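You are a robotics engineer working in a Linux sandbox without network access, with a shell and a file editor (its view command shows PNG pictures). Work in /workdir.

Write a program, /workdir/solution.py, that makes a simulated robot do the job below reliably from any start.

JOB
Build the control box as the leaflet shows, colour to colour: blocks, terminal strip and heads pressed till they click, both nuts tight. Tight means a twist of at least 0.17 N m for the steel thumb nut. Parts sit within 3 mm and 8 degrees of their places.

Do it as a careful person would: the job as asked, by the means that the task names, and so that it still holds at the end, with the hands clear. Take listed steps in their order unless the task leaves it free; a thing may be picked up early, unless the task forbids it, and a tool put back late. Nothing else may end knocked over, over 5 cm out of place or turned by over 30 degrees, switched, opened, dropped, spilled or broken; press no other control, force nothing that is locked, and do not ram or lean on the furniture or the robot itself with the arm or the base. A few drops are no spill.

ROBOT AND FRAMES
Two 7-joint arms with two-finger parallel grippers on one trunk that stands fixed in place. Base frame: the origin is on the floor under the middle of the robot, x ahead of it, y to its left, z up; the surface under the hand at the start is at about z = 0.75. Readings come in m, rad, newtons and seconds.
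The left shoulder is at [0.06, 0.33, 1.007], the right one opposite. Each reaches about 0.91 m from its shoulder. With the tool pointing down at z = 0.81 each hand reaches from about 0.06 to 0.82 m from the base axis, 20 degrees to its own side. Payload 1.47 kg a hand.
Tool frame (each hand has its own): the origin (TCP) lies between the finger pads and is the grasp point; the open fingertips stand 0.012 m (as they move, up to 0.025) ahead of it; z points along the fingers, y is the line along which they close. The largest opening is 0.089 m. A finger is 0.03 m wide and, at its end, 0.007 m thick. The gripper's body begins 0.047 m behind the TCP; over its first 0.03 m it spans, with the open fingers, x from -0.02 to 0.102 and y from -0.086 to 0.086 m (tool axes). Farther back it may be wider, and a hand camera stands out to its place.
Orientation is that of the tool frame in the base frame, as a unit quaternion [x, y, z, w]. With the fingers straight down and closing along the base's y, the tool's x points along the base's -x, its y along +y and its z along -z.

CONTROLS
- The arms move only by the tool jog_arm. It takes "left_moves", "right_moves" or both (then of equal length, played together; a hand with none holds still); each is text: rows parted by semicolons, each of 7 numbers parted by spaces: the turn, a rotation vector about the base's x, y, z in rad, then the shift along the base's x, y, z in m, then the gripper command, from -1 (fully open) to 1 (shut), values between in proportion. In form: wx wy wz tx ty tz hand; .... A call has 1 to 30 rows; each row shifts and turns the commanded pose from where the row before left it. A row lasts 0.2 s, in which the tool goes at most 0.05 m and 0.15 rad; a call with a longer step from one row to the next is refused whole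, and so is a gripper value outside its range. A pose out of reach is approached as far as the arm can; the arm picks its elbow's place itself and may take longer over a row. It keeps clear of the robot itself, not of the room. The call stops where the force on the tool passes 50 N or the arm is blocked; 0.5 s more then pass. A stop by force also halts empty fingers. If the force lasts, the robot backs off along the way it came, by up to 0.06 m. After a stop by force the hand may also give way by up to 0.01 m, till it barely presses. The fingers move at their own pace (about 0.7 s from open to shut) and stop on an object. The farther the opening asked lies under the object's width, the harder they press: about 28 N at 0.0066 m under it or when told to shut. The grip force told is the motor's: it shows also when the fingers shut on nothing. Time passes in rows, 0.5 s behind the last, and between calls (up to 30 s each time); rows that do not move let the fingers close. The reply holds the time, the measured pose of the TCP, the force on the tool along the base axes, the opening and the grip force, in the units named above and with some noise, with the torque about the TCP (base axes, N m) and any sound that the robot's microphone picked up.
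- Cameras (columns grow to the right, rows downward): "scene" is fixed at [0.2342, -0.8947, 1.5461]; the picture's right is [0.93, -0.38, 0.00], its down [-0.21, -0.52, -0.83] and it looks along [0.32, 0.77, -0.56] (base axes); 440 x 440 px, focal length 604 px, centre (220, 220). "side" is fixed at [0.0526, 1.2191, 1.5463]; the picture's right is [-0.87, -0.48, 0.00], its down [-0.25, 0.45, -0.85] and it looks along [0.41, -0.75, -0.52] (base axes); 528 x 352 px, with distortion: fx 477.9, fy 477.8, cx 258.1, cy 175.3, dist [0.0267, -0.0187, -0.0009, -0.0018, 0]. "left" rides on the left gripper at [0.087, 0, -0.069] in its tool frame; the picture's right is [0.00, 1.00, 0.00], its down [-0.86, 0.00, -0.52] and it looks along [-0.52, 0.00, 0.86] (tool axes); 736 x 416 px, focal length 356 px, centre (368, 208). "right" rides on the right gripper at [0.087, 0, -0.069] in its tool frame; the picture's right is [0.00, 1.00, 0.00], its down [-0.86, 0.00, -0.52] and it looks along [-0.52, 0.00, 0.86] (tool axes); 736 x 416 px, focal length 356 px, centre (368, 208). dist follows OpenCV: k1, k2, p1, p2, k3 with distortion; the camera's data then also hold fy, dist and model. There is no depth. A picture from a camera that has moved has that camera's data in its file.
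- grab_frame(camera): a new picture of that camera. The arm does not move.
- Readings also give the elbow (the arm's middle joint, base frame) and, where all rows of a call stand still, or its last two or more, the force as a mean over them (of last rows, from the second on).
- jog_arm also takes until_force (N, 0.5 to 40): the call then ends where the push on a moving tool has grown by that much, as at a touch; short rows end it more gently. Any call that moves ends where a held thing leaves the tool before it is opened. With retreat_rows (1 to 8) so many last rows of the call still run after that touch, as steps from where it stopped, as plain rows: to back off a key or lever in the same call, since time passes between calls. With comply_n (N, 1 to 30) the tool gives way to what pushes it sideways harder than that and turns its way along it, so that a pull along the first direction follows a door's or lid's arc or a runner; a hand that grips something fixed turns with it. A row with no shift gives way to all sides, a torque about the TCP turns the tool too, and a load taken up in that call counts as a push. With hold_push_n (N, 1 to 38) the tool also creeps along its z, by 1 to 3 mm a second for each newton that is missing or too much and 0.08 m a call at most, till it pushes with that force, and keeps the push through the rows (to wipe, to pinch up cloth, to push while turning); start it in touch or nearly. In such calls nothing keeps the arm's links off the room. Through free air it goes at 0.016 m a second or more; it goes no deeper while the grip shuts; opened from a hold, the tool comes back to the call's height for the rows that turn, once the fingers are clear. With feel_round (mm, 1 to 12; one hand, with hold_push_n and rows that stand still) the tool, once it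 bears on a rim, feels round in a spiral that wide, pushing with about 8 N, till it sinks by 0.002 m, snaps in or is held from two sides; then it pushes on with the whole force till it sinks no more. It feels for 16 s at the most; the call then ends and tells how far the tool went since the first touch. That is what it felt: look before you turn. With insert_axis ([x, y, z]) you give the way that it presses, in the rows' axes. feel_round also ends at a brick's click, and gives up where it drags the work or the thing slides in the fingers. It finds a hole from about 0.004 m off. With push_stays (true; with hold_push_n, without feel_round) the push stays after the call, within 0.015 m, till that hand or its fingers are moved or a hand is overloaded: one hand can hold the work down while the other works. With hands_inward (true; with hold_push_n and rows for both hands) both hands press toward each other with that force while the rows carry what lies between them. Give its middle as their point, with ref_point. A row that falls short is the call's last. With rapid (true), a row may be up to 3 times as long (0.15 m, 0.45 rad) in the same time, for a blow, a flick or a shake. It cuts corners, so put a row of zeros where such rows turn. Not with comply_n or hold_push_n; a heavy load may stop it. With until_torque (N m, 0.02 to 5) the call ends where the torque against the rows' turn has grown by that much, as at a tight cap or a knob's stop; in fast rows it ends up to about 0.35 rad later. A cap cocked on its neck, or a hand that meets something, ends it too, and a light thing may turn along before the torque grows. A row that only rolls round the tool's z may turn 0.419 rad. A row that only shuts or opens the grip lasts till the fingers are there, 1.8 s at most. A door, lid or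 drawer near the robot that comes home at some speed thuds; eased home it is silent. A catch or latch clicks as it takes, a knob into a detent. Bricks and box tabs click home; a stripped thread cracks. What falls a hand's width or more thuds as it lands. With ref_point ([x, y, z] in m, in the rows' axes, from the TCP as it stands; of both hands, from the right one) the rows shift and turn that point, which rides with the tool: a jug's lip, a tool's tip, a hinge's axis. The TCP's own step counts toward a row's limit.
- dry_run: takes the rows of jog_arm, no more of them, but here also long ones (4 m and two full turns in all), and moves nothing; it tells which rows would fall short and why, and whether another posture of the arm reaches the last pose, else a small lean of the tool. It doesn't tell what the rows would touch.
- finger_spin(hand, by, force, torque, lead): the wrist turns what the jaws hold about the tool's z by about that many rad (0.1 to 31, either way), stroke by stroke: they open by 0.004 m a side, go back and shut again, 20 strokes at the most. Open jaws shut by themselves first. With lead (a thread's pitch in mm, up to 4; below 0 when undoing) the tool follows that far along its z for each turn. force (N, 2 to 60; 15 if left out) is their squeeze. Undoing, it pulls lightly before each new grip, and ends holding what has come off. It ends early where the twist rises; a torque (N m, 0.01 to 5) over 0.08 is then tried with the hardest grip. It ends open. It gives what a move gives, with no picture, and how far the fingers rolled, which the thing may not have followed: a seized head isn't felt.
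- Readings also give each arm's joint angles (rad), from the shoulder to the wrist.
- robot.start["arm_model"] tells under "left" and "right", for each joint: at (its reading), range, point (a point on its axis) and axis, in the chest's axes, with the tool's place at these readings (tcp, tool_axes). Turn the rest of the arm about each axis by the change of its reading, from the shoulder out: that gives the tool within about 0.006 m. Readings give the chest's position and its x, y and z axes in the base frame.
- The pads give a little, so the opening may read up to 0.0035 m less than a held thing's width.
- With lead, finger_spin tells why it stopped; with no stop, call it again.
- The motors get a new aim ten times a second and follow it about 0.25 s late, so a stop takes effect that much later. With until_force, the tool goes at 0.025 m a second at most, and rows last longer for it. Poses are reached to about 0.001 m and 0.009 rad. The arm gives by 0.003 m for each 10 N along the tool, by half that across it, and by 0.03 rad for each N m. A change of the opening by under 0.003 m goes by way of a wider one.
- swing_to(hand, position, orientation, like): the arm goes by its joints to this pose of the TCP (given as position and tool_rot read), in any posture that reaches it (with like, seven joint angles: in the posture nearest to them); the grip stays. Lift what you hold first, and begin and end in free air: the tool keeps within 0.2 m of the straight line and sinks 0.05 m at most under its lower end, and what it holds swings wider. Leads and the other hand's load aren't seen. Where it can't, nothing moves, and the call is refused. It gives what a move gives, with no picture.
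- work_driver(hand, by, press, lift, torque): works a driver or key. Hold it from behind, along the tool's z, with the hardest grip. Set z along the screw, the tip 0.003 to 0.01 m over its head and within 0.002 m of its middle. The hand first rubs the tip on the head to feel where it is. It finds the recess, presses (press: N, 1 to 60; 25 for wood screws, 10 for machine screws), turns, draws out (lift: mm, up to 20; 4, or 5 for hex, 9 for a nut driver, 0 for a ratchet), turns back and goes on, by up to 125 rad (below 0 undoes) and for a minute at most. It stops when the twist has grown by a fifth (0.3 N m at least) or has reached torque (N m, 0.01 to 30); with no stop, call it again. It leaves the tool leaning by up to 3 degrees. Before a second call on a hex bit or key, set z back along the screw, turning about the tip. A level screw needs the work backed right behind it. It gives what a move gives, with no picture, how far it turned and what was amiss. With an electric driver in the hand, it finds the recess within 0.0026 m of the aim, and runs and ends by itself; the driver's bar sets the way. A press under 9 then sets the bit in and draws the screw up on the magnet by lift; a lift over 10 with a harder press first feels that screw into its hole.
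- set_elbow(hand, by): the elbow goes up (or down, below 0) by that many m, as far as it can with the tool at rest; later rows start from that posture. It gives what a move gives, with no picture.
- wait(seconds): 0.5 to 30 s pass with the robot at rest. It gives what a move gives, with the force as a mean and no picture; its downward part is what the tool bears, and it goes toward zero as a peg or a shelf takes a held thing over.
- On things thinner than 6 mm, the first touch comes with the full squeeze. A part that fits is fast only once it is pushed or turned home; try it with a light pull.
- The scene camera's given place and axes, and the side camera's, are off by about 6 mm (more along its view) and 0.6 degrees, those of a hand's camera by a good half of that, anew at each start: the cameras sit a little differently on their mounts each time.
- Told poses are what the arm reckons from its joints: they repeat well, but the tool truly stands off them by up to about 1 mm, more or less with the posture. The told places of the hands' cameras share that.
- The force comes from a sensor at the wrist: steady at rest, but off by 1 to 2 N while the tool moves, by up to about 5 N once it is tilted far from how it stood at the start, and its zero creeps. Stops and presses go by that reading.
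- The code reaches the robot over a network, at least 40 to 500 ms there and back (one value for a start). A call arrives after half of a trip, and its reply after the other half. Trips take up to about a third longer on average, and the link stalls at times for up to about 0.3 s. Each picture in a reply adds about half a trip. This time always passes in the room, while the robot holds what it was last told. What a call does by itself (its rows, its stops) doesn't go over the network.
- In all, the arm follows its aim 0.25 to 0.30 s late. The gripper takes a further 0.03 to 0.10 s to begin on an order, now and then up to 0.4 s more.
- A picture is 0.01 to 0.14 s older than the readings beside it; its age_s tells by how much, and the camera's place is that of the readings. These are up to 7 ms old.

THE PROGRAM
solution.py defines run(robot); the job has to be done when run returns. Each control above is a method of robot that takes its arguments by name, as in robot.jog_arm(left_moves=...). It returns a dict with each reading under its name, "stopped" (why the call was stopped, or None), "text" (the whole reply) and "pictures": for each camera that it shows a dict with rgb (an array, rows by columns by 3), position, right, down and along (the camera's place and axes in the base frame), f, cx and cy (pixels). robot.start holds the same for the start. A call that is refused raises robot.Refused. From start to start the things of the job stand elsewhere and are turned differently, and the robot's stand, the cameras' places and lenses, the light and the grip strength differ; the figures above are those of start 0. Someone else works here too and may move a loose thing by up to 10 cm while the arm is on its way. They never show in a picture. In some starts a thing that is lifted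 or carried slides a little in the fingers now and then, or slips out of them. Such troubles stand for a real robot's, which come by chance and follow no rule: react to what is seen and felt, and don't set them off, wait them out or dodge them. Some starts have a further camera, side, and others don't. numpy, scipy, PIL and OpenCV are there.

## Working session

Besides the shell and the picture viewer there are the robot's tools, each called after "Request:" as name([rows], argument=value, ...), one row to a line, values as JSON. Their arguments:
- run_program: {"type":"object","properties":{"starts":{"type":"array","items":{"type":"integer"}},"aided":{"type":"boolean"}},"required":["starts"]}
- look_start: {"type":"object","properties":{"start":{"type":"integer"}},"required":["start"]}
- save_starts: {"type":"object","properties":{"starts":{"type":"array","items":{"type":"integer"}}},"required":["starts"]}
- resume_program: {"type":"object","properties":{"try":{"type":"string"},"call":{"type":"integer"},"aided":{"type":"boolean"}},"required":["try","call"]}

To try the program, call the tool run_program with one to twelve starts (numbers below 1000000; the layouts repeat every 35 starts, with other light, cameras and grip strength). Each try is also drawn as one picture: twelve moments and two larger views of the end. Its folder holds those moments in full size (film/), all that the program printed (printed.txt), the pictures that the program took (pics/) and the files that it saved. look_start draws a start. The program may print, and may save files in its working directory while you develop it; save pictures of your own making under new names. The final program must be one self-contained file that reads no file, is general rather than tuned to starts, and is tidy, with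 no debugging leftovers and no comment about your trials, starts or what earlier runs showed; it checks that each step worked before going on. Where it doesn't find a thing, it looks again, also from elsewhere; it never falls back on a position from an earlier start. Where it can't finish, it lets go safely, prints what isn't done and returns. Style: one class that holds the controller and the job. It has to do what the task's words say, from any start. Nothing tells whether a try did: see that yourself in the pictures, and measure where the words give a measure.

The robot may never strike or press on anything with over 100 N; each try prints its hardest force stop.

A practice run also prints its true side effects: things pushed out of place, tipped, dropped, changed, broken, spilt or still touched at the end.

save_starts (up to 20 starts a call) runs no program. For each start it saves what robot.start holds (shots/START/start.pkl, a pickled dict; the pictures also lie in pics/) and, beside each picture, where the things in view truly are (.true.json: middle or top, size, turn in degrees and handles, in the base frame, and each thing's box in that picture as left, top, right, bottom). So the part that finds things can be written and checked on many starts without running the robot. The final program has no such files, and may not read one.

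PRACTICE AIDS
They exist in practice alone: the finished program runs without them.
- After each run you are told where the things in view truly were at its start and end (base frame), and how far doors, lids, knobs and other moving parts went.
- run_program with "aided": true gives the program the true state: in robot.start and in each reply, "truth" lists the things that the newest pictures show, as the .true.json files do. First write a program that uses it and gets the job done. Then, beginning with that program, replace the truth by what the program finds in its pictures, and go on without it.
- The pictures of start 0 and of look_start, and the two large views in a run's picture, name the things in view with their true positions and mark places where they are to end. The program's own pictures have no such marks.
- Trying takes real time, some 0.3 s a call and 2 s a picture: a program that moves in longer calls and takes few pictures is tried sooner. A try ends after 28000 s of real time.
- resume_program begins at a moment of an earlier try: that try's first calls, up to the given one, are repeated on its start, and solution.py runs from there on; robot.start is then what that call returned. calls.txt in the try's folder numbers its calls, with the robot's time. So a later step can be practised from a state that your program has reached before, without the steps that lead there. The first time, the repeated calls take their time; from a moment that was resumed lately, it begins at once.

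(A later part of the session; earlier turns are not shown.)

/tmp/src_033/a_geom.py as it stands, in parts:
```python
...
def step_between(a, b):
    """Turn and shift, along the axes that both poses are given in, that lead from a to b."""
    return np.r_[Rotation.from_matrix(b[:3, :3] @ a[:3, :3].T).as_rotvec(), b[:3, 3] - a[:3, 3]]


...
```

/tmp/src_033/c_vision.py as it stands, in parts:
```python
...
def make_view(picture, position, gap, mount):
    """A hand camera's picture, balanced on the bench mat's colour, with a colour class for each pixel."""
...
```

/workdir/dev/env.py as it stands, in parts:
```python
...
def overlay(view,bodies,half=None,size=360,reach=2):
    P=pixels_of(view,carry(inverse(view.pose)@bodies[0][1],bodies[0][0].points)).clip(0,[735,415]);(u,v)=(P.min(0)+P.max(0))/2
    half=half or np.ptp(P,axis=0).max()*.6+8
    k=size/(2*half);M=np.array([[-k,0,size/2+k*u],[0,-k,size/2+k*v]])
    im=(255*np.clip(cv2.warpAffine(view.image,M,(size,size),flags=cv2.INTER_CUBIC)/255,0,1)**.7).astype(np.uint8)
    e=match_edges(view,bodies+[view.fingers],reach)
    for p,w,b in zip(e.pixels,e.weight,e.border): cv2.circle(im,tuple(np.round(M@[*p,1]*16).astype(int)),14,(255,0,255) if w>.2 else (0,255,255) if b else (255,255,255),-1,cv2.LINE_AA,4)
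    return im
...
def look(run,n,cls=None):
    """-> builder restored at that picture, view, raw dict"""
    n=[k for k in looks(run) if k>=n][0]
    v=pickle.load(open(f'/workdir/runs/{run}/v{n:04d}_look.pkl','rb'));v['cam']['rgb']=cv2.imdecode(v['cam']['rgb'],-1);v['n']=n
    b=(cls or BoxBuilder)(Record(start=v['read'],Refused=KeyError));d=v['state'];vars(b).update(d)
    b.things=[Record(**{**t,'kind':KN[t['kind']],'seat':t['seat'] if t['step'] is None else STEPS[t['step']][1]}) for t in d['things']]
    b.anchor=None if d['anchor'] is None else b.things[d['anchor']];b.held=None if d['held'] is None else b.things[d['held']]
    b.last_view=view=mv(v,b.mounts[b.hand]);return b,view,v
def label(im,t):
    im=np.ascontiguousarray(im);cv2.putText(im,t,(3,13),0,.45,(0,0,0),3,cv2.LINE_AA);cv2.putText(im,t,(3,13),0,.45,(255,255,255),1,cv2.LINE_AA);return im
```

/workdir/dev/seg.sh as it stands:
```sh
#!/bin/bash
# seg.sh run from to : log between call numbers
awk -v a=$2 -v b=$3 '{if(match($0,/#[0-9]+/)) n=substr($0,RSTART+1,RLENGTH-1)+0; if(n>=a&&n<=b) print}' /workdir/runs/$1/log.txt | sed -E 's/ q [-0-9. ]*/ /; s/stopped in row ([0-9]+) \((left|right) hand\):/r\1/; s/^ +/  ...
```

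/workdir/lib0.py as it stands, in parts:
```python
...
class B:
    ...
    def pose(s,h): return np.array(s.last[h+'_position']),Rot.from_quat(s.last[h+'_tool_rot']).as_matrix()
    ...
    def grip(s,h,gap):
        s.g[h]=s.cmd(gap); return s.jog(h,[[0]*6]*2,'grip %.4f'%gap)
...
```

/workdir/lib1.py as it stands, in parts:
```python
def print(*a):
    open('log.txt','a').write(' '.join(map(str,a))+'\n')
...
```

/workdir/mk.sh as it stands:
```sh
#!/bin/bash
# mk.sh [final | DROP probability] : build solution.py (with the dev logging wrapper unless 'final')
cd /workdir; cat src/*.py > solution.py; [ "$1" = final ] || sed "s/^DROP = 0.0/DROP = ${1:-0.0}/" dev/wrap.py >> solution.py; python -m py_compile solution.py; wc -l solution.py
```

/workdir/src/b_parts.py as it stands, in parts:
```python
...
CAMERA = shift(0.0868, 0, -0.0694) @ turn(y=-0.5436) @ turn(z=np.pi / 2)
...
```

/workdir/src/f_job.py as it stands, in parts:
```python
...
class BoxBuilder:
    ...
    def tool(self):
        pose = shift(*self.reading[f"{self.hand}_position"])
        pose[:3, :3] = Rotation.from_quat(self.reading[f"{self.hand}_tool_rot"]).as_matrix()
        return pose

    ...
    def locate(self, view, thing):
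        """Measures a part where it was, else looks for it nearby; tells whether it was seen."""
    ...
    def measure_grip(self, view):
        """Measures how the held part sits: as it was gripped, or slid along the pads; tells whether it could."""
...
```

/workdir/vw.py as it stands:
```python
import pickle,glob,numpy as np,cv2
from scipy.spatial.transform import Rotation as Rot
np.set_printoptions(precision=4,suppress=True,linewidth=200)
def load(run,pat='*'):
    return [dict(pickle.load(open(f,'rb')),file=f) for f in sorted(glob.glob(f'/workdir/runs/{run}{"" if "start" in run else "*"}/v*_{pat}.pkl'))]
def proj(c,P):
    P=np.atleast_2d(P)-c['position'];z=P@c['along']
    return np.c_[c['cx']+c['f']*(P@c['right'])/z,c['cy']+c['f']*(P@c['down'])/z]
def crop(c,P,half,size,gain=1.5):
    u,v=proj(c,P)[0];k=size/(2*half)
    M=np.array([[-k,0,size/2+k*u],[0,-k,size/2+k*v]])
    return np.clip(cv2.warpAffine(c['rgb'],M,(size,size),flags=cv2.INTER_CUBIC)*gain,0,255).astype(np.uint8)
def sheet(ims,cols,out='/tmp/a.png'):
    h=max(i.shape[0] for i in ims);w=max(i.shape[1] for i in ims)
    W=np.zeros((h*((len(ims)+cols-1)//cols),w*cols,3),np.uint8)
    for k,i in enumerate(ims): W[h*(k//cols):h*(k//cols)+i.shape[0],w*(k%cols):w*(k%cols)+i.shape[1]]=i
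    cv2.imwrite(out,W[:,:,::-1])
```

```bash
cd /workdir && cp solution.py /workdir/dev/solution_034.py && ls runs/034_start115 runs/034_start115/film && ls runs/034_start115/pics | tail -40 | tr '\n' ' ' && tail -130 runs/034_start115/calls.txt | cut -c1-200
```

```text
runs/034_start115:
calls.txt
film
film.png
pics
printed.txt
solution.py

runs/034_start115/film:
00_0s.png
01_38s.png
02_101s.png
03_144s.png
04_203s.png
05_286s.png
06_449s.png
07_628s.png
08_777s.png
09_907s.png
10_1120s.png
11_1287s.png
651_left.json 651_left.png 655_left.json 655_left.png 661_left.json 661_left.png 665_left.json 665_left.png 675_left.json 675_left.png 681_right.json 681_right.png 687_right.json 687_right.png 691_right.json 691_right.png 701_right.json 701_right.png 712_right.json 712_right.png 722_right.json 722_right.png 732_right.json 732_right.png 742_right.json 742_right.png 753_right.json 753_right.png 763_right.json 763_right.png 773_right.json 773_right.png 784_left.json 784_left.png 790_left.json 790_left.png 794_left.json 794_left.png 803_left.json 803_left.png 617 1061.4 s jog_arm
618 1062.5 s wait
619 1062.7 s grab_frame
620 1068.6 s jog_arm
621 1070.0 s swing_to
622 1071.1 s jog_arm
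623 1076.8 s jog_arm
624 1077.9 s wait
625 1078.1 s grab_frame
626 1079.9 s jog_arm
627 1082.2 s jog_arm
628 1084.0 s jog_arm
629 1088.3 s jog_arm
630 1089.5 s wait
631 1089.6 s grab_frame
632 1092.9 s jog_arm
633 1093.9 s jog_arm
634 1095.0 s wait
635 1095.2 s grab_frame
636 1097.7 s jog_arm
637 1098.6 s jog_arm
638 1099.4 s jog_arm
639 1101.4 s jog_arm
640 1104.7 s jog_arm
641 1107.0 s jog_arm
642 1108.1 s jog_arm
643 1109.0 s jog_arm
644 1110.1 s wait
645 1110.2 s grab_frame
646 1113.0 s jog_arm
647 1113.9 s jog_arm
648 1114.8 s jog_arm
649 1116.6 s jog_arm
650 1119.8 s jog_arm
651 1121.5 s jog_arm
652 1122.6 s jog_arm
653 1123.7 s jog_arm
654 1124.8 s wait
655 1125.0 s grab_frame
656 1127.4 s jog_arm
657 1128.5 s jog_arm
658 1129.5 s jog_arm
659 1131.3 s jog_arm
660 1134.7 s jog_arm
661 1136.3 s jog_arm
662 1137.4 s jog_arm
663 1138.2 s jog_arm
664 1139.4 s wait
665 1139.5 s grab_frame
666 1141.9 s jog_arm
667 1142.7 s jog_arm
668 1143.6 s jog_arm
669 1145.4 s jog_arm
670 1148.7 s jog_arm
671 1150.4 s jog_arm
672 1151.5 s jog_arm
673 1152.3 s jog_arm
674 1153.5 s wait
675 1153.6 s grab_frame
676 1156.0 s jog_arm
677 1156.9 s jog_arm
678 1157.7 s jog_arm
679 1159.6 s jog_arm
680 1162.9 s jog_arm
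681 1164.7 s jog_arm
682 1165.7 s jog_arm
683 1166.6 s jog_arm
684 1167.7 s wait
685 1167.9 s grab_frame
686 1169.9 s jog_arm
687 1170.8 s jog_arm
688 1171.6 s jog_arm
689 1173.4 s jog_arm
690 1176.7 s jog_arm
691 1178.4 s jog_arm
692 1179.5 s jog_arm
693 1180.3 s jog_arm
694 1181.5 s wait
695 1181.6 s grab_frame
696 1184.0 s jog_arm
697 1184.9 s jog_arm
698 1185.7 s jog_arm
699 1187.4 s jog_arm
700 1190.7 s jog_arm
701 1192.6 s jog_arm
702 1193.6 s jog_arm
703 1194.5 s jog_arm
704 1195.6 s wait
705 1195.8 s grab_frame
706 1198.0 s jog_arm
707 1198.9 s jog_arm
708 1199.8 s jog_arm
709 1201.1 s jog_arm
710 1204.4 s jog_arm
711 1206.2 s jog_arm
712 1207.3 s jog_arm
713 1212.7 s jog_arm
714 1213.9 s wait
715 1214.0 s grab_frame
716 1216.9 s jog_arm
717 1222.3 s jog_arm
718 1224.4 s jog_arm
719 1225.9 s jog_arm
720 1234.5 s jog_arm
721 1236.5 s swing_to
722 1237.5 s jog_arm
723 1244.0 s jog_arm
724 1245.2 s wait
725 1245.3 s grab_frame
726 1249.4 s jog_arm
727 1251.7 s jog_arm
728 1253.2 s jog_arm
729 1256.7 s jog_arm
730 1257.8 s wait
731 1258.0 s grab_frame
732 1261.6 s jog_arm
733 1262.6 s jog_arm
734 1263.8 s wait
735 1263.9 s grab_frame
736 1266.6 s jog_arm
737 1267.7 s jog_arm
738 1270.1 s jog_arm
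739 1273.4 s jog_arm
740 1274.7 s jog_arm
741 1276.5 s jog_arm
742 1278.6 s jog_arm
743 1279.7 s wait
744 1279.9 s grab_frame
745 1285.8 s jog_arm
746 1286.7 s swing_to
```

View /workdir/runs/034_start115/film.png

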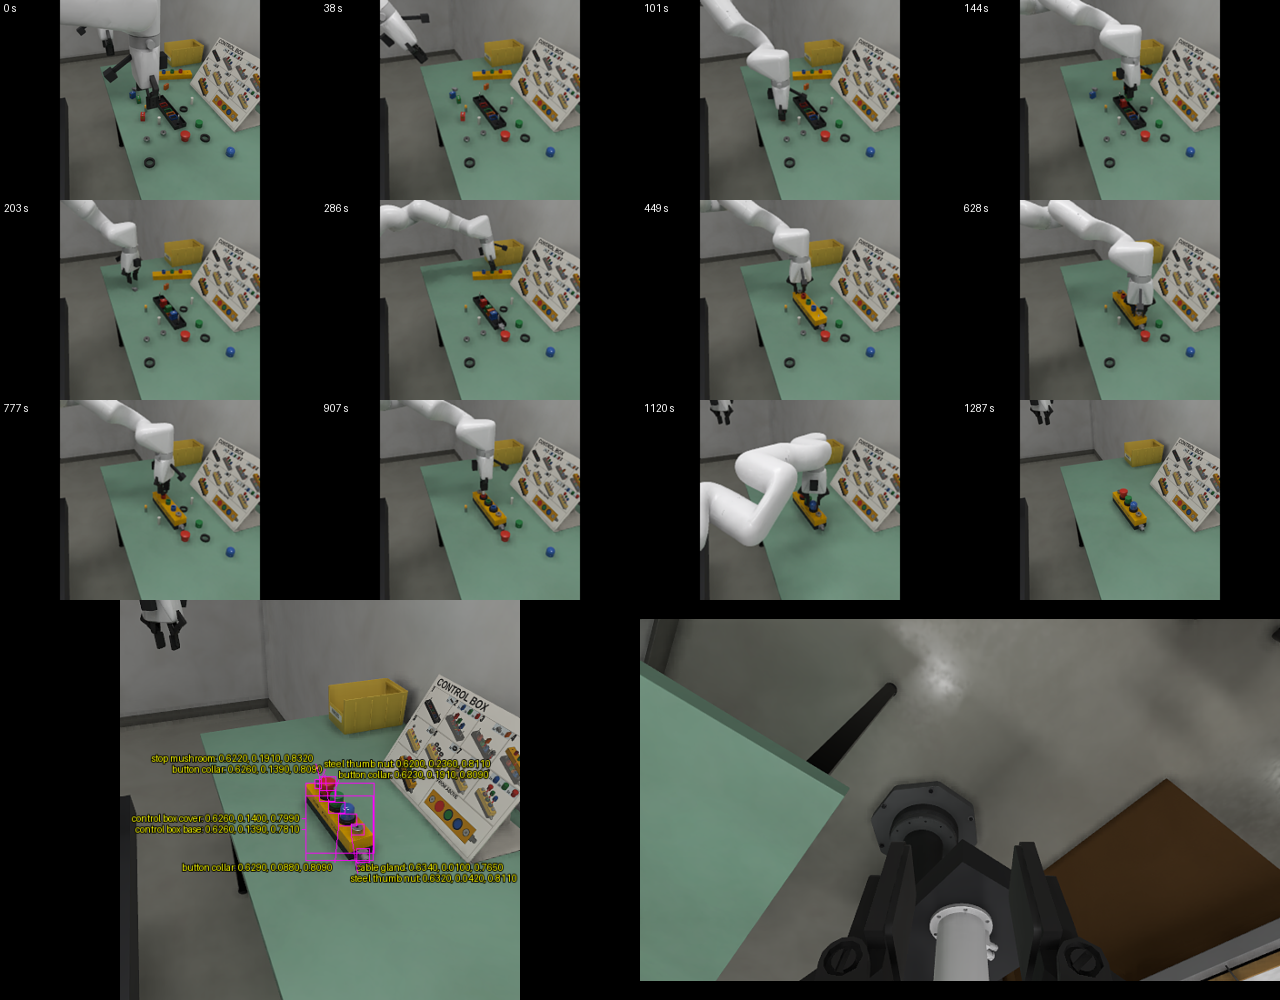

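```bash
cd /workdir && python - <<'EOF'
import cv2, numpy as np
d='runs/034_start115/pics/'
ims=[cv2.resize(cv2.imread(d+n+'.png')[120:416,200:540],None,fx=1.4,fy=1.4,interpolation=cv2.INTER_CUBIC) for n in ('681_right','687_right','691_right','701_right','763_right','784_left','790_left','794_left','803_left')]
cv2.imwrite('/tmp/a.png',np.vstack([np.hstack(ims[i:i+3]) for i in (0,3,6)]))
EOF
cat dev/resume.py; cat dev/env.py
```

```text
# resume.py RUN N : patch the dev solution.py so that it goes on from look N of RUN (then resume_program call=N)
import sys,pickle,glob
run,n=sys.argv[1],int(sys.argv[2])
n=min(k for k in (int(f[-13:-9]) for f in glob.glob(f'/workdir/runs/{run}/v*_look.pkl')) if k>=n)
d=pickle.load(open(f'/workdir/runs/{run}/v{n:04d}_look.pkl','rb'))['state']
import zlib,base64
s=open('/workdir/solution.py').read().replace('RESUME = None','import zlib,base64\nRESUME = (%d, zlib.decompress(base64.b64decode(%r)))'%(n,base64.b64encode(zlib.compress(pickle.dumps(d)))))
open('/workdir/solution.py','w').write(s);print('call',n)
import sys,glob,time,pickle; sys.path.insert(0,'/workdir')
from vw import load,sheet
for f in sorted(glob.glob('/workdir/src/*.py')): exec(compile(open(f).read(),f,'exec'))
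np.set_printoptions(precision=4,suppress=True,linewidth=200)
KINDS=[BASE]+list({k.name:k for k,_ in STEPS}.values())
TN={'base':'control box base','cover':'control box cover','red block':'contact block','green block':'contact block','blue block':'contact block','thumb nut':'steel thumb nut','collar':'button collar','mushroom head':'stop mushroom','start head':'start button head'}
def mv(v,mount=CAMERA): return make_view(v['cam'],v['read'][v['hand']+'_position'],v['read'][v['hand']+'_finger_gap'],mount)
def overlay(view,bodies,half=None,size=360,reach=2):
    P=pixels_of(view,carry(inverse(view.pose)@bodies[0][1],bodies[0][0].points)).clip(0,[735,415]);(u,v)=(P.min(0)+P.max(0))/2
    half=half or np.ptp(P,axis=0).max()*.6+8
    k=size/(2*half);M=np.array([[-k,0,size/2+k*u],[0,-k,size/2+k*v]])
    im=(255*np.clip(cv2.warpAffine(view.image,M,(size,size),flags=cv2.INTER_CUBIC)/255,0,1)**.7).astype(np.uint8)
    e=match_edges(view,bodies+[view.fingers],reach)
    for p,w,b in zip(e.pixels,e.weight,e.border): cv2.circle(im,tuple(np.round(M@[*p,1]*16).astype(int)),14,(255,0,255) if w>.2 else (0,255,255) if b else (255,255,255),-1,cv2.LINE_AA,4)
    return im
PAL=np.array([[117,150,128],[0,0,0],[220,220,220],[255,0,0],[0,200,0],[0,0,255],[255,128,0],[255,255,0]],np.uint8)
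KN={k.name:k for k in KINDS}
def looks(run): return sorted(int(f[-13:-9]) for f in glob.glob(f'/workdir/runs/{run}/v*_look.pkl'))
def look(run,n,cls=None):
    """-> builder restored at that picture, view, raw dict"""
    n=[k for k in looks(run) if k>=n][0]
    v=pickle.load(open(f'/workdir/runs/{run}/v{n:04d}_look.pkl','rb'));v['cam']['rgb']=cv2.imdecode(v['cam']['rgb'],-1);v['n']=n
    b=(cls or BoxBuilder)(Record(start=v['read'],Refused=KeyError));d=v['state'];vars(b).update(d)
    b.things=[Record(**{**t,'kind':KN[t['kind']],'seat':t['seat'] if t['step'] is None else STEPS[t['step']][1]}) for t in d['things']]
    b.anchor=None if d['anchor'] is None else b.things[d['anchor']];b.held=None if d['held'] is None else b.things[d['held']]
    b.last_view=view=mv(v,b.mounts[b.hand]);return b,view,v
def label(im,t):
    im=np.ascontiguousarray(im);cv2.putText(im,t,(3,13),0,.45,(0,0,0),3,cv2.LINE_AA);cv2.putText(im,t,(3,13),0,.45,(255,255,255),1,cv2.LINE_AA);return im
```

View /tmp/a.png

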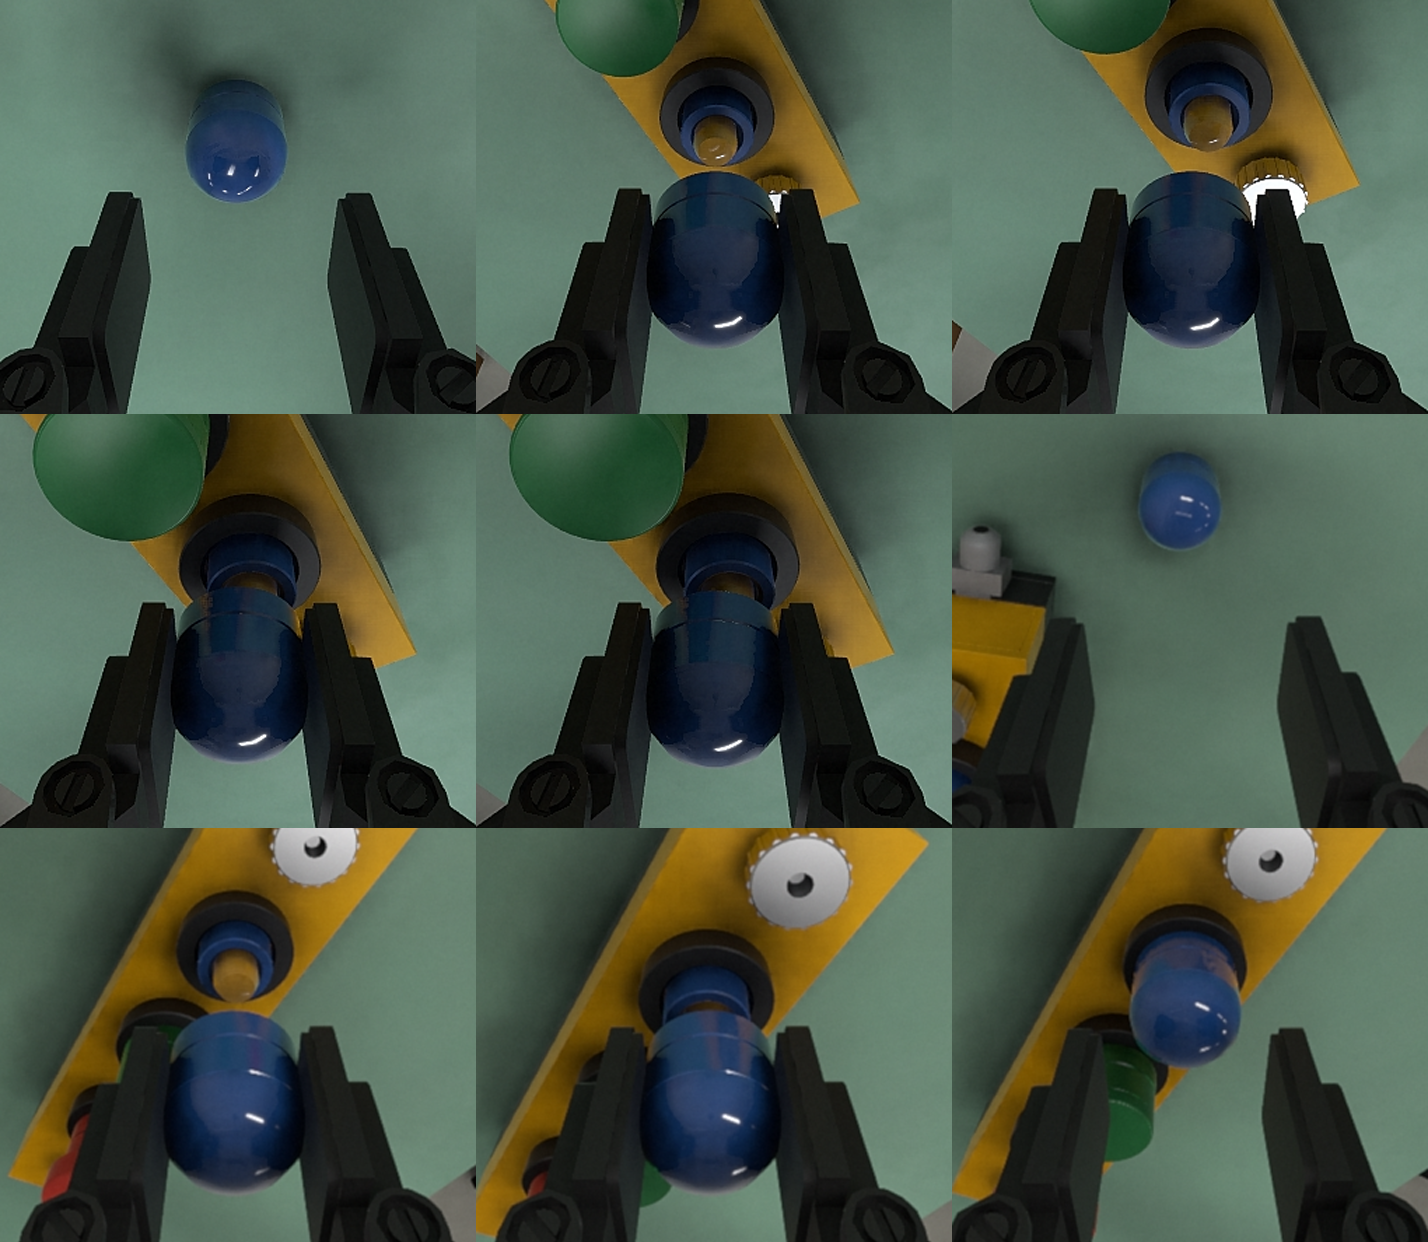

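```bash
cd /workdir && cat > dev/fin.py <<'EOF'
import cv2, numpy as np, glob, sys
ims=[]
for d in sorted(glob.glob(f'/workdir/runs/{sys.argv[1]}_*')):
    im=cv2.imread(sorted(glob.glob(d+'/film/*.png'))[-1])
    h=cv2.cvtColor(im,cv2.COLOR_BGR2HSV)
    im0=cv2.imread(sorted(glob.glob(d+'/film/*.png'))[1])
    m=((h[...,0]<6)|(h[...,0]>172))&(h[...,1]>130)&(h[...,2]>70)&(np.abs(im.astype(int)-im0).sum(2)>50)
    n,l,st,c=cv2.connectedComponentsWithStats(m.astype(np.uint8))
    u,v=c[1+st[1:,4].argmax()] if n>1 else (220,220)
    a=cv2.resize(cv2.getRectSubPix(im,(150,130),(u,v+10)),(360,312),interpolation=cv2.INTER_CUBIC)
    cv2.putText(a,d[-8:],(4,16),0,.55,(255,255,255),2)
    ims.append(a)
while len(ims)%4: ims.append(ims[0]*0)
cv2.imwrite('/tmp/a.png',np.vstack([np.hstack(ims[i:i+4]) for i in range(0,len(ims),4)]))
EOF
python dev/fin.py 034; ./mk.sh
```

```text
1928 solution.py
```

View /tmp/a.png

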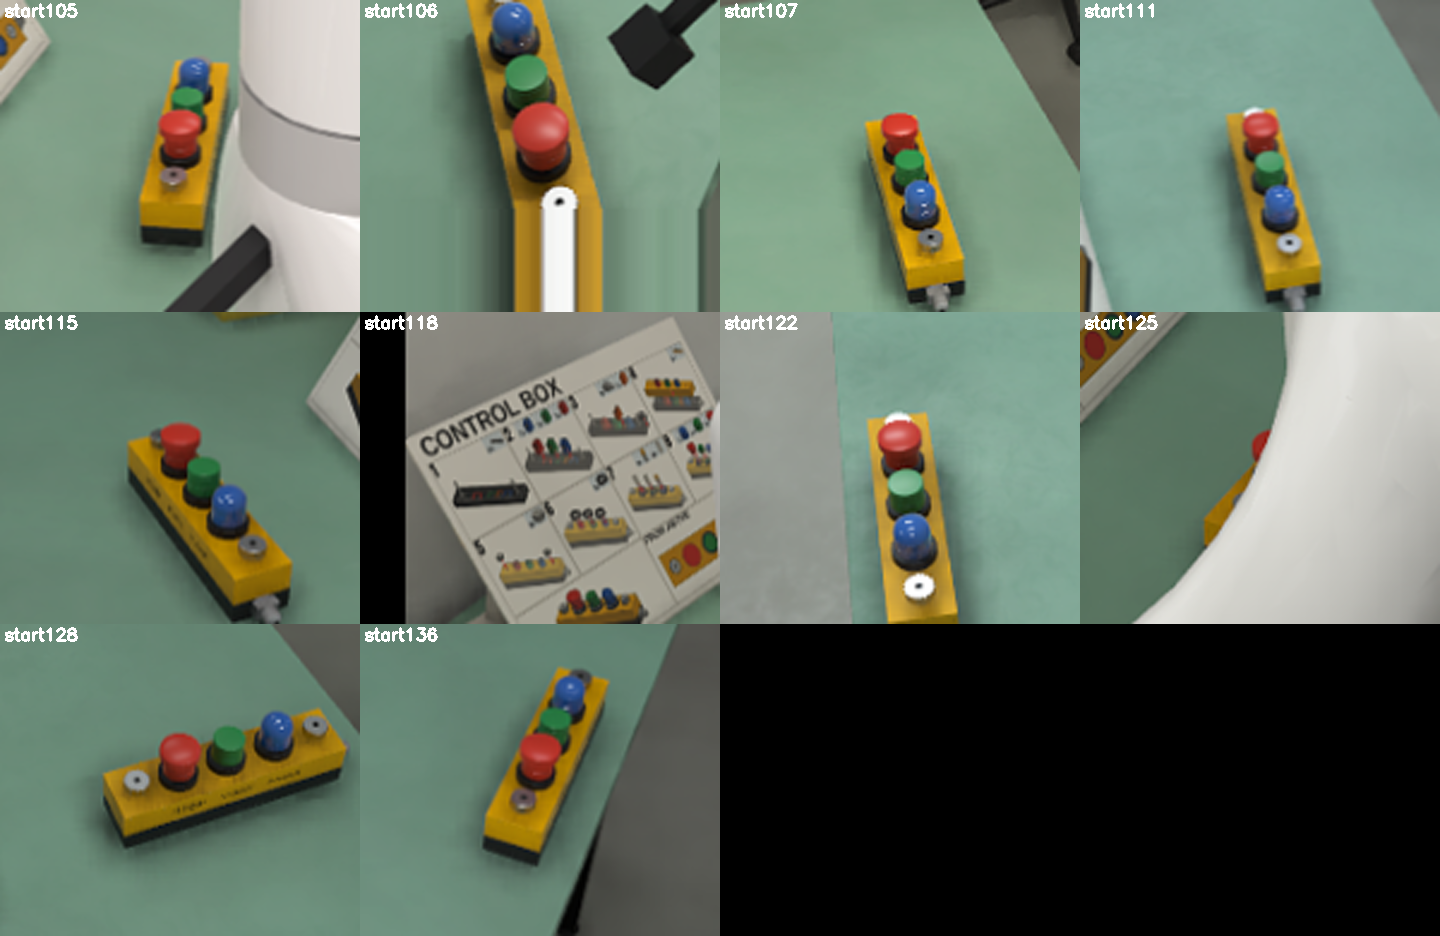

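Request:
run_program(starts=[115,125], aided=true)

```text
start 115: the program ran to its end; ended at 1106 s after 643 calls; force stops 0; side effects: none; picture: runs/035_start115/film.png
truly, at the start (base frame, m): control box base middle [0.626, 0.138, 0.781], turned -86.0 degrees; cable gland middle [0.527, 0.389, 0.758], turned 121.0 degrees; control box cover middle [0.786, 0.455, 0.775], turned 165.0 degrees; button collar middle [0.451, -0.105, 0.755], turned 46.0 degrees; plunger middle [0.765, 0.162, 0.77], turned -81.0 degrees; button collar middle [0.706, 0.133, 0.755], turned -122.0 degrees; plunger middle [0.558, 0.079, 0.77], turned -31.0 degrees; button collar middle [0.703, -0.071, 0.755], turned -42.0 degrees; pilot lamp middle [0.529, 0.184, 0.77], turned -57.0 degrees; contact block middle [0.5, 0.135, 0.768], turned 159.0 degrees; contact block middle [0.518, 0.27, 0.768], turned -3.0 degrees; contact block middle [0.501, 0.322, 0.768], turned 115.0 degrees; terminal strip middle [0.699, 0.339, 0.766], turned -58.0 degrees; steel thumb nut middle [0.475, 0.002, 0.757], turned -9.0 degrees; steel thumb nut middle [0.551, 0.012, 0.757], turned 177.0 degrees; stop mushroom middle [0.624, -0.044, 0.767], turned 114.0 degrees
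truly, at the end (base frame, m): control box base middle [0.625, 0.138, 0.781], turned -86.0 degrees; cable gland middle [0.633, 0.009, 0.765], turned -86.0 degrees; control box cover middle [0.625, 0.139, 0.799], turned -86.0 degrees; button collar middle [0.626, 0.139, 0.809], turned 36.0 degrees; plunger middle [0.626, 0.139, 0.814], turned -77.0 degrees; button collar middle [0.622, 0.19, 0.809], turned -162.0 degrees; plunger middle [0.622, 0.19, 0.814], turned -12.0 degrees; button collar middle [0.629, 0.087, 0.809], turned 7.0 degrees; pilot lamp middle [0.629, 0.088, 0.814], turned -71.0 degrees; contact block middle [0.622, 0.19, 0.776], turned 94.0 degrees; contact block middle [0.625, 0.138, 0.776], turned 95.0 degrees; contact block middle [0.629, 0.086, 0.776], turned 94.0 degrees; terminal strip middle [0.627, 0.112, 0.774], turned -86.0 degrees; steel thumb nut middle [0.619, 0.235, 0.811], turned -40.0 degrees; steel thumb nut middle [0.632, 0.041, 0.811], turned 114.0 degrees; stop mushroom middle [0.622, 0.191, 0.832], turned 164.0 degrees
The control box is built.

start 125: the program ran to its end; ended at 1855 s after 944 calls; force stops 0; side effects: none; picture: runs/035_start125/film.png
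truly, at the start (base frame, m): control box base middle [0.519, -0.03, 0.781], turned -89.0 degrees; cable gland middle [0.345, 0.268, 0.758], turned 57.0 degrees; control box cover middle [0.453, 0.267, 0.775], turned 85.0 degrees; button collar middle [0.596, -0.227, 0.755], turned -145.0 degrees; plunger middle [0.48, -0.222, 0.77], turned -107.0 degrees; button collar middle [0.694, -0.435, 0.755], turned -32.0 degrees; plunger middle [0.602, -0.057, 0.77], turned 42.0 degrees; button collar middle [0.619, -0.109, 0.755], turned -90.0 degrees; pilot lamp middle [0.41, -0.203, 0.77], turned 131.0 degrees; contact block middle [0.696, 0.218, 0.768], turned 176.0 degrees; contact block middle [0.37, 0.201, 0.768], turned -110.0 degrees; contact block middle [0.338, -0.111, 0.768], turned 69.0 degrees; terminal strip middle [0.34, 0.032, 0.766], turned 71.0 degrees; steel thumb nut middle [0.564, -0.307, 0.757], turned -154.0 degrees; steel thumb nut middle [0.666, -0.294, 0.757], turned -178.0 degrees; stop mushroom middle [0.406, -0.089, 0.767], turned 124.0 degrees
truly, at the end (base frame, m): control box base middle [0.52, -0.03, 0.781], turned -90.0 degrees; cable gland middle [0.52, -0.159, 0.765], turned -90.0 degrees; control box cover middle [0.52, -0.029, 0.799], turned -90.0 degrees; button collar middle [0.521, 0.023, 0.809], turned -103.0 degrees; plunger middle [0.521, 0.022, 0.814], turned -78.0 degrees; button collar middle [0.52, -0.029, 0.809], turned 46.0 degrees; plunger middle [0.52, -0.029, 0.814], turned 23.0 degrees; button collar middle [0.521, -0.081, 0.809], turned 16.0 degrees; pilot lamp middle [0.521, -0.081, 0.814], turned 147.0 degrees; contact block middle [0.52, 0.022, 0.776], turned -90.0 degrees; contact block middle [0.52,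 -0.03, 0.776], turned -90.0 degrees; contact block middle [0.52, -0.082, 0.776], turned 90.0 degrees; terminal strip middle [0.52, -0.056, 0.774], turned 89.0 degrees; steel thumb nut middle [0.519, 0.067, 0.811], turned -113.0 degrees; steel thumb nut middle [0.52, -0.127, 0.811], turned -124.0 degrees; stop mushroom middle [0.52, 0.023, 0.832], turned 124.0 degrees
Trying again, as the collar slipped out of the fingers.
The control box is built.
```

```bash
cd /workdir && export OMP_NUM_THREADS=1 OPENBLAS_NUM_THREADS=1 && python dev/sum.py 035 && tail -42 runs/035_start115/log.txt | cut -c1-190; cat runs/034_start115/pics/687_right.json
```

```text
035_start115 block@56l. block@79l. block@101l. gland@123l. strip@147l. cover@170l/.2. nut@192l. nut@311l. colla@430l. colla@453l. colla@475r. plung@499l. plung@523l/.2. lamp@547l. head@571l. head@593l/.2. lens@616r. END t 1106.4 cpu 65.71938074
035_start125 block@56l/.7 * #60 moved cover [0.509, 0.253, 0.775] y82 t0 PUT block@72l. block@94l. block@118l. gland@140l SEARCH * exam gland 0.00 * exam gland 0.00 * exam gland 0.00 * exam gland 0.00 * exam gland 0.00 * exam gland 0.00 * exam gland 0.00 * exam gland 0.00 * exam gland 0.00 * exam gland 0.77 t0 ERR [ 0.1 -0.2 -0.4] tilt 0 gland@401l. strip@427l. cover@449l/.2 * grip cover [ 1.2 0.1 -5. ] t3 ERR [ 0.4 0.5 -0.6] tilt 3. nut@472r. nut@592r. colla@706r. colla@730r * #738 moved collar [0.698, -0.433, 0.755] y-30 t0 
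   !! #738 in insert the collar slipped out of the fingers
     SEARCH * exam collar 0.78 t0 ERR [ 0.7 -0.7 -1.2] tilt 0 colla@738r. colla@777r. plung@799r. plung@821r. lamp@843r. head@867r. head@892r/.2. lens@918r * grip lens [-0.6 0.1 -2.6] t1. END t 1854.7 cpu 166.075746483
      #610 jog_a l  t 1043.3 [0.6247, 0.1423, 0.8607] F [0.7, 0.4, 0.1] gap 0.0316 q -0.3 0.5 0.7 1.8 -0.2 0.8 -0.9  
      #611 jog_a l 3 t 1045.4 [0.6248, 0.1424, 0.8513] F [0.4, 0.1, 0.7] gap 0.0316 q -0.3 0.6 0.7 1.8 -0.2 0.7 -0.9 stopped in row 7 (left hand): TOUCH 
      #612 jog_a l 14 t 1048.0 [0.6247, 0.1426, 0.8502] F [-0.4, 0.8, 0.6] gap 0.0316 q -0.3 0.6 0.7 1.8 -0.2 0.7 -0.9 stopped in row 9 (left hand): TOUCH {'heard': 'snap'}
      #613 jog_a l  t 1049.6 [0.6248, 0.1426, 0.8501] F [0.6, 0.4, 0.2] gap 0.0388 q -0.3 0.6 0.6 1.8 -0.2 0.7 -0.9  
      #614 jog_a l  t 1051.7 [0.6241, 0.1422, 0.8903] F [0.7, 0.5, 0.1] gap 0.0388 q -0.3 0.5 0.7 1.8 -0.1 0.8 -0.9  
    #616 look 
    ~ locate cover sup 0.94 n 131 (0.6257 0.1395 0.7741 y-86.1 t0.0) d [-0.2  0.5 -0.2  0.   0.2  0.1] ERR [ 0.2 -0.8  0.1] tilt 0
    ~ confirm start head sup 0.88 n 89 (0.6258 0.1392 0.8169 y-86.1 t0.4) d [-0.9  5.7 -0.   0.1 -0.2  1.8] 
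== lamp lens x52  #616 t 1053 cpu 63
  pick lamp lens right (0.7494 -0.1737 0.7502 y0.0 t0.0) cost 1.09 lean 0.00 open 45 w 31 -> 
      #617 jog_a l  t 1059.0 [0.3394, 0.6823, 1.0768] F [1.2, 0.1, 0.7] gap 0.0388 q -1.1 -0.1 0.2 1.8 0.0 1.4 -0.0  
      #618 swing l  t 1060.1 [0.3396, 0.682, 1.0768] F [0.9, 0.0, 0.3] gap 0.0388 q -0.9 -0.1 -0.0 1.8 -0.0 1.4 0.0  
      #619 jog_a r  t 1061.2 [0.3397, -0.6825, 1.0767] F [-0.1, 0.5, -0.3] gap 0.0468 q -0.8 -0.1 -0.1 1.8 -0.0 1.4 0.0  
      #620 jog_a r  t 1066.9 [0.7493, -0.1741, 0.8277] F [-0.3, 0.4, -0.2] gap 0.0456 q 0.1 1.1 0.4 0.8 -0.3 1.3 0.1  
    #622 look 
    ~ locate lamp lens sup 0.59 n 100 (0.7495 -0.1736 0.7499 y0.0 t0.0) d [ 0.1  0.   0.   0.1  0.1 -0.1] 
    ~ locate lamp lens sup 0.72 n 100 (0.7496 -0.1736 0.7500 y0.0 t0.0) d [-0.  -0.   0.   0.2  0.1 -0. ] 
      #623 jog_a r 5 t 1070.0 [0.75, -0.1736, 0.8094] F [-0.4, 0.5, 0.0] gap 0.0456 q 0.1 1.1 0.4 0.8 -0.3 1.3 0.1  
      #624 jog_a r 5 t 1072.2 [0.7489, -0.1739, 0.7805] F [-0.3, 0.6, -0.2] gap 0.0456 q 0.1 1.1 0.3 0.9 -0.3 1.2 0.1  
      #625 jog_a r  t 1074.0 [0.7488, -0.174, 0.7804] F [0.0, 0.4, 0.0] gap 0.0316 q 0.1 1.1 0.3 0.9 -0.3 1.2 0.1  
      #626 jog_a r  t 1078.1 [0.6285, 0.0869, 0.8943] F [-0.1, 0.6, -0.3] gap 0.0316 q 0.5 1.1 0.5 0.7 -0.4 1.5 -0.4  
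    #628 look held 
    ~ fit lamp lens sup 0.79 n 81 (0.6287 0.0868 0.8640 y-116.1 t0.3) d [ 2.1 -1.7  0.  -0.1 -0.4  0. ] 
    ~ locate cover sup 0.85 n 109 (0.6259 0.1382 0.7736 y-86.3 t0.1) d [ 1.1  0.7 -3.7  0.3 -1.3 -0.4] ERR [ 0.4  1.2 -0.4] tilt 0
      #629 jog_a r  t 1081.5 [0.6295, 0.0862, 0.8937] F [-0.3, 0.5, -0.6] gap 0.0316 q 0.5 1.1 0.5 0.7 -0.4 1.4 -0.4  
      #630 jog_a r  t 1082.7 [0.6296, 0.0861, 0.8658] F [-0.2, 0.5, -0.1] gap 0.0316 q 0.4 1.1 0.5 0.8 -0.4 1.4 -0.3  
    #632 look held 
    ~ fit lamp lens sup 0.59 n 66 (0.6302 0.0873 0.8354 y-116.1 t0.2) d [-1.6  1.7  0.   0.4  0.8 -0. ] 
    ~ insert cover sup 0.90 n 84 (0.6260 0.1380 0.7736 y-86.3 t0.1) d [ 0.2 -0.1  0.8  0.  -0.2 -0.1] ERR [ 0.5  1.3 -0.4] tilt 0
      #633 jog_a r  t 1086.3 [0.6285, 0.0847, 0.8621] F [-0.3, 0.8, -0.6] gap 0.0316 q 0.4 1.0 0.5 0.8 -0.4 1.3 -0.3  
      #634 jog_a r  t 1087.4 [0.6279, 0.0851, 0.8591] F [-0.3, 0.7, -0.4] gap 0.0316 q 0.4 1.1 0.5 0.8 -0.4 1.4 -0.3  
      #635 jog_a r  t 1088.4 [0.6291, 0.0852, 0.8568] F [-0.2, 0.7, -0.7] gap 0.0316 q 0.4 1.1 0.5 0.8 -0.5 1.3 -0.3  
      #636 jog_a r 3 t 1090.5 [0.6295, 0.0853, 0.8472] F [-0.6, 0.9, 0.3] gap 0.0316 q 0.4 1.1 0.5 0.8 -0.5 1.3 -0.3 stopped in row 7 (right hand): TOUCH 
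      #637 jog_a r 14 t 1093.9 [0.6293, 0.0855, 0.8457] F [-0.6, 1.0, 0.1] gap 0.0316 q 0.4 1.1 0.5 0.9 -0.5 1.3 -0.3 stopped in row 14 (right hand): TOUCH {'heard': 'snap'}
      #638 jog_a r  t 1095.3 [0.6288, 0.0849, 0.8457] F [-0.3, 0.7, -0.3] gap 0.0388 q 0.4 1.1 0.5 0.8 -0.5 1.3 -0.3  
      #639 jog_a r  t 1097.4 [0.6292, 0.0851, 0.8878] F [-0.3, 0.8, -0.3] gap 0.0388 q 0.4 1.1 0.5 0.7 -0.4 1.4 -0.3  
    #641 look 
    ~ locate cover sup 0.89 n 89 (0.6259 0.1382 0.7738 y-86.3 t0.0) d [ 0.5 -0.1  0.6 -0.1  0.2 -0.2] ERR [ 0.3  1.2 -0.2] tilt 0
    ~ confirm lamp lens sup 0.85 n 95 (0.6294 0.0861 0.8154 y-86.3 t0.7) d [ -2.7 -11.7  -0.    0.1  -0.2   0.6] 
      #642 jog_a r  t 1105.4 [0.339, -0.6829, 1.0775] F [-0.4, 0.6, -0.3] gap 0.0388 q -0.8 -0.1 -0.1 1.8 -0.0 1.4 0.0  
      #643 swing r  t 1106.4 [0.339, -0.6827, 1.0772] F [-0.4, 0.5, -0.4] gap 0.0388 q -0.8 -0.1 -0.1 1.8 -0.0 1.4 0.0  
END t 1106.4 cpu 65.71938074
{"position": [0.669, 0.1661, 0.9632], "right": [0.8962, -0.4437, -0.0067], "down": [-0.3763, -0.768, 0.5182], "along": [-0.235, -0.4618, -0.8552], "f": 356.0, "cx": 368.0, "cy": 208.0, "age_s": 0.049}
```

```bash
cd /workdir && export OMP_NUM_THREADS=1 OPENBLAS_NUM_THREADS=1 && cat >> dev/env.py <<'EOF'
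def pic(run,name,gap,mount):
    import json
    c=json.load(open(f'/workdir/runs/{run}/pics/{name}.json'));c['rgb']=cv2.imread(f'/workdir/runs/{run}/pics/{name}.png')[...,::-1]
    R=Rotation.from_matrix(np.c_[c['right'],c['down'],c['along']]@CAMERA[:3,:3].T).as_matrix()
    return make_view(c,np.array(c['position'])-R@CAMERA[:3,3],gap,mount)
EOF
cat > /tmp/t.py <<'EOF'
exec(open('/workdir/dev/env.py').read())
b,view,v=look('035_start115',628)
g0=b.grip.copy();ims=[]
for n in ('687','691','701','712','722'):
    view=pic('034_start115',n+'_right',.0316,b.mounts['right'])
    exp=view.tool@b.grip
    ims.append(label(overlay(view,[(b.held.kind.mesh,view.tool@g0)]),n))
    ok=b.measure_grip(view)
    print(n,ok,view.tool[:3,3],(step_between(g0,b.grip)*1000).round(1))
    ims.append(label(overlay(view,[(b.held.kind.mesh,view.tool@b.grip)]),n))
    p=b.anchor.pose.copy()
    if n=='687': print(b.locate(view,b.anchor),step_between(p,b.anchor.pose)*1000)
cv2.imwrite('/tmp/a.png',np.vstack([np.hstack(ims[0:8:2]),np.hstack(ims[1:8:2])])[...,::-1])
EOF
python /tmp/t.py; dev/seg.sh 035_start125 140 175 | cut -c1-170
```

```text
687 True [0.63   0.0884 0.8939] [-1.3 79.9  0.1 -0.4  0.  -0.8]
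True [ 0.8934 -0.039  -7.0134  1.0887  0.1086 -0.2775]
691 True [0.6211 0.0818 0.8833] [-0.7 78.7  0.1 -0.4  0.  -0.7]
701 True [0.6251 0.0852 0.8606] [-0.9 80.   0.1 -0.7  0.  -0.7]
712 True [0.626  0.0854 0.859 ] [ 0.6 80.8  0.  -0.8  0.1 -0.7]
722 True [0.6256 0.0848 0.8599] [-0.2 81.8  0.1 -0.9  0.  -0.8]
 #140 look 
 ~ locate base sup 0.88 n 138 (0.5194 -0.0299 0.7497 y-89.3 t0.1) d [-1. 0. 0.4 0. -0.3 -0.3] ERR [ 0.1 -0.4 0.2] tilt 0
 ~ confirm blue block sup 0.89 n 86 (0.5200 -0.0819 0.7581 y-89.2 t0.9) d [-14.7 -0.7 0.4 -0. 0. 0.3] ERR [ 0.4 -0. 0. ] tilt 0
== cable gland x130 #140 cpu 20
 pick cable gland left (0.3401 0.2793 0.7500 y57.0 t0.0) cost 1.07 lean 0.00 open 36 w 22 -> 
 #141  l [0.5198, -0.082, 0.8524] F [0.0, -0.2, -0.1] gap 0.0348 
 #142  l [0.3437, 0.2853, 0.8384] F [-0.2, -0.4, -0.3] gap 0.036 
 #144 look 
 ~ locate cable gland sup 0.21 n 96 (0.3418 0.2710 0.7500 y80.3 t0.0) d [ 0. -0. 406.5 1.6 -8.3 0. ] ERR [-0.7 -4.3 -0.2] tilt 0
 search cable gland(0.3401 0.2793 0.7500 y57.0 t0.0)
 #145  l [0.3429, 0.2856, 0.9302] F [-0.1, -0.5, -0.3] gap 0.036 
 #146  l [0.3146, 0.2835, 0.9695] F [-0.2, 0.1, -0.2] gap 0.0888 
 #148 look 
 ~ locate cover sup 0.02 n 545 (0.4533 0.2698 0.7500 y69.0 t0.0) d [ 0. 0. -285.8 -1. 2.6 0. ] ERR [ 55.6 -17. 0. ] tilt 0
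 ~ found_seated cable gland sup 0.00 n 0 (0.5211 -0.1594 0.7574 y-89.3 t0.1) d [0. 0. 0. 0. 0. 0.] ERR [-174.9 427.9 7.1] tilt 0
 ~ found_seated cable gland sup 0.00 n 0 (0.5211 -0.1594 0.7604 y-89.3 t0.1) d [0. 0. 0. 0. 0. 0.] ERR [-174.9 427.9 10.1] tilt 0
 ~ found_seated cable gland sup 0.00 n 0 (0.5211 -0.1594 0.7634 y-89.3 t0.1) d [0. 0. 0. 0. 0. 0.] ERR [-174.9 427.9 13.1] tilt 0
 #149  l [0.3146, 0.2835, 0.9695] F [-0.3, 0.1, -0.1] gap 0.0888 
 #150  l [0.2806, 0.2858, 0.9703] F [-0.2, 0.1, -0.1] gap 0.0888 
 #152 look 
 ~ locate cover sup 0.00 n 345 (0.4539 0.2674 0.7500 y85.4 t0.0) d [-0. -0. -0. -0.4 0.2 -0. ] ERR [ 55.2 -14.2 -0. ] tilt 0
 ~ found_seated cable gland sup 0.00 n 0 (0.5211 -0.1594 0.7574 y-89.3 t0.1) d [0. 0. 0. 0. 0. 0.] ERR [-178.3 426.5 7.1] tilt 0
 ~ found_seated cable gland sup 0.00 n 0 (0.5211 -0.1594 0.7604 y-89.3 t0.1) d [0. 0. 0. 0. 0. 0.] ERR [-178.3 426.5 10.1] tilt 0
 ~ found_seated cable gland sup 0.00 n 0 (0.5211 -0.1594 0.7634 y-89.3 t0.1) d [0. 0. 0. 0. 0. 0.] ERR [-178.3 426.5 13.1] tilt 0
 #153  l [0.2806, 0.2858, 0.9703] F [-0.1, -0.1, 0.0] gap 0.0888 
 #154  l [0.3129, 0.4257, 0.97] F [-0.4, 0.2, 0.1] gap 0.0888 
 #156 look 
 ~ locate cover sup 0.03 n 546 (0.4480 0.2636 0.7500 y84.2 t0.0) d [ 0.1 0. -20.9 -6.4 -3.6 -0. ] ERR [ 61. -10.9 -0. ] tilt 0
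 ~ found_seated cable gland sup 0.00 n 0 (0.5211 -0.1594 0.7574 y-89.3 t0.1) d [0. 0. 0. 0. 0. 0.] ERR [-173.9 428.3 7.1] tilt 0
 ~ found_seated cable gland sup 0.00 n 0 (0.5211 -0.1594 0.7604 y-89.3 t0.1) d [0. 0. 0. 0. 0. 0.] ERR [-173.9 428.3 10.1] tilt 0
 ~ found_seated cable gland sup 0.00 n 0 (0.5211 -0.1594 0.7634 y-89.3 t0.1) d [0. 0. 0. 0. 0. 0.] ERR [-173.9 428.3 13.1] tilt 0
 #157  l [0.3129, 0.4256, 0.9699] F [-0.3, 0.3, -0.1] gap 0.0888 
 #158  l [0.4345, 0.2848, 0.9693] F [-0.3, 0.1, -0.2] gap 0.0888 
 #160 look 
 ~ locate cover sup 0.01 n 559 (0.4536 0.2608 0.7500 y83.4 t0.0) d [ -0. -0. -35.8 -0.8 -6.5 0. ] ERR [55.5 -7.6 0. ] tilt 0
 ~ found_seated cable gland sup 0.00 n 0 (0.5211 -0.1594 0.7574 y-89.3 t0.1) d [0. 0. 0. 0. 0. 0.] ERR [-177.3 426.9 7.1] tilt 0
 ~ found_seated cable gland sup 0.00 n 0 (0.5211 -0.1594 0.7604 y-89.3 t0.1) d [0. 0. 0. 0. 0. 0.] ERR [-177.3 426.9 10.1] tilt 0
 ~ found_seated cable gland sup 0.00 n 0 (0.5211 -0.1594 0.7634 y-89.3 t0.1) d [0. 0. 0. 0. 0. 0.] ERR [-177.3 426.9 13.1] tilt 0
 #161  l [0.4346, 0.2848, 0.9693] F [-0.3, -0.1, -0.2] gap 0.0888 
 #162  l [0.3135, 0.1449, 0.9706] F [-0.3, 0.2, 0.0] gap 0.0888 
 #164 look 
 ~ found_seated cable gland sup 0.00 n 0 (0.5211 -0.1594 0.7574 y-89.3 t0.1) d [0. 0. 0. 0. 0. 0.] ERR [-176.1 427.4 7.1] tilt 0
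 ~ found_seated cable gland sup 0.00 n 0 (0.5211 -0.1594 0.7604 y-89.3 t0.1) d [0. 0. 0. 0. 0. 0.] ERR [-176.1 427.4 10.1] tilt 0
 ~ found_seated cable gland sup 0.00 n 0 (0.5211 -0.1594 0.7634 y-89.3 t0.1) d [0. 0. 0. 0. 0. 0.] ERR [-176.1 427.4 13.1] tilt 0
 #165  l [0.3137, 0.1451, 0.9706] F [-0.1, 0.0, 0.0] gap 0.0888 
 #166  l [0.2799, 0.2793, 0.9701] F [-0.3, 0.1, 0.0] gap 0.0888 
 #168 look 
 ~ found_seated cable gland sup 0.00 n 0 (0.5211 -0.1594 0.7574 y-89.3 t0.1) d [0. 0. 0. 0. 0. 0.] ERR [-173.9 428.3 7.1] tilt 0
 ~ found_seated cable gland sup 0.00 n 0 (0.5211 -0.1594 0.7604 y-89.3 t0.1) d [0. 0. 0. 0. 0. 0.] ERR [-173.9 428.3 10.1] tilt 0
 ~ found_seated cable gland sup 0.00 n 0 (0.5211 -0.1594 0.7634 y-89.3 t0.1) d [0. 0. 0. 0. 0. 0.] ERR [-173.9 428.3 13.1] tilt 0
 #169  l [0.2799, 0.2793, 0.9702] F [-0.5, 0.0, -0.2] gap 0.0888 
 #170  l [0.4985, -0.0353, 0.9389] F [-0.2, -0.2, -0.4] gap 0.0888 
 #172 look 
 #173  l [0.4984, -0.0352, 0.939] F [-0.1, -0.3, -0.1] gap 0.0888 
 #174  l [0.4004, -0.0354, 0.9394] F [-0.4, -0.5, -0.5] gap 0.0888 
```

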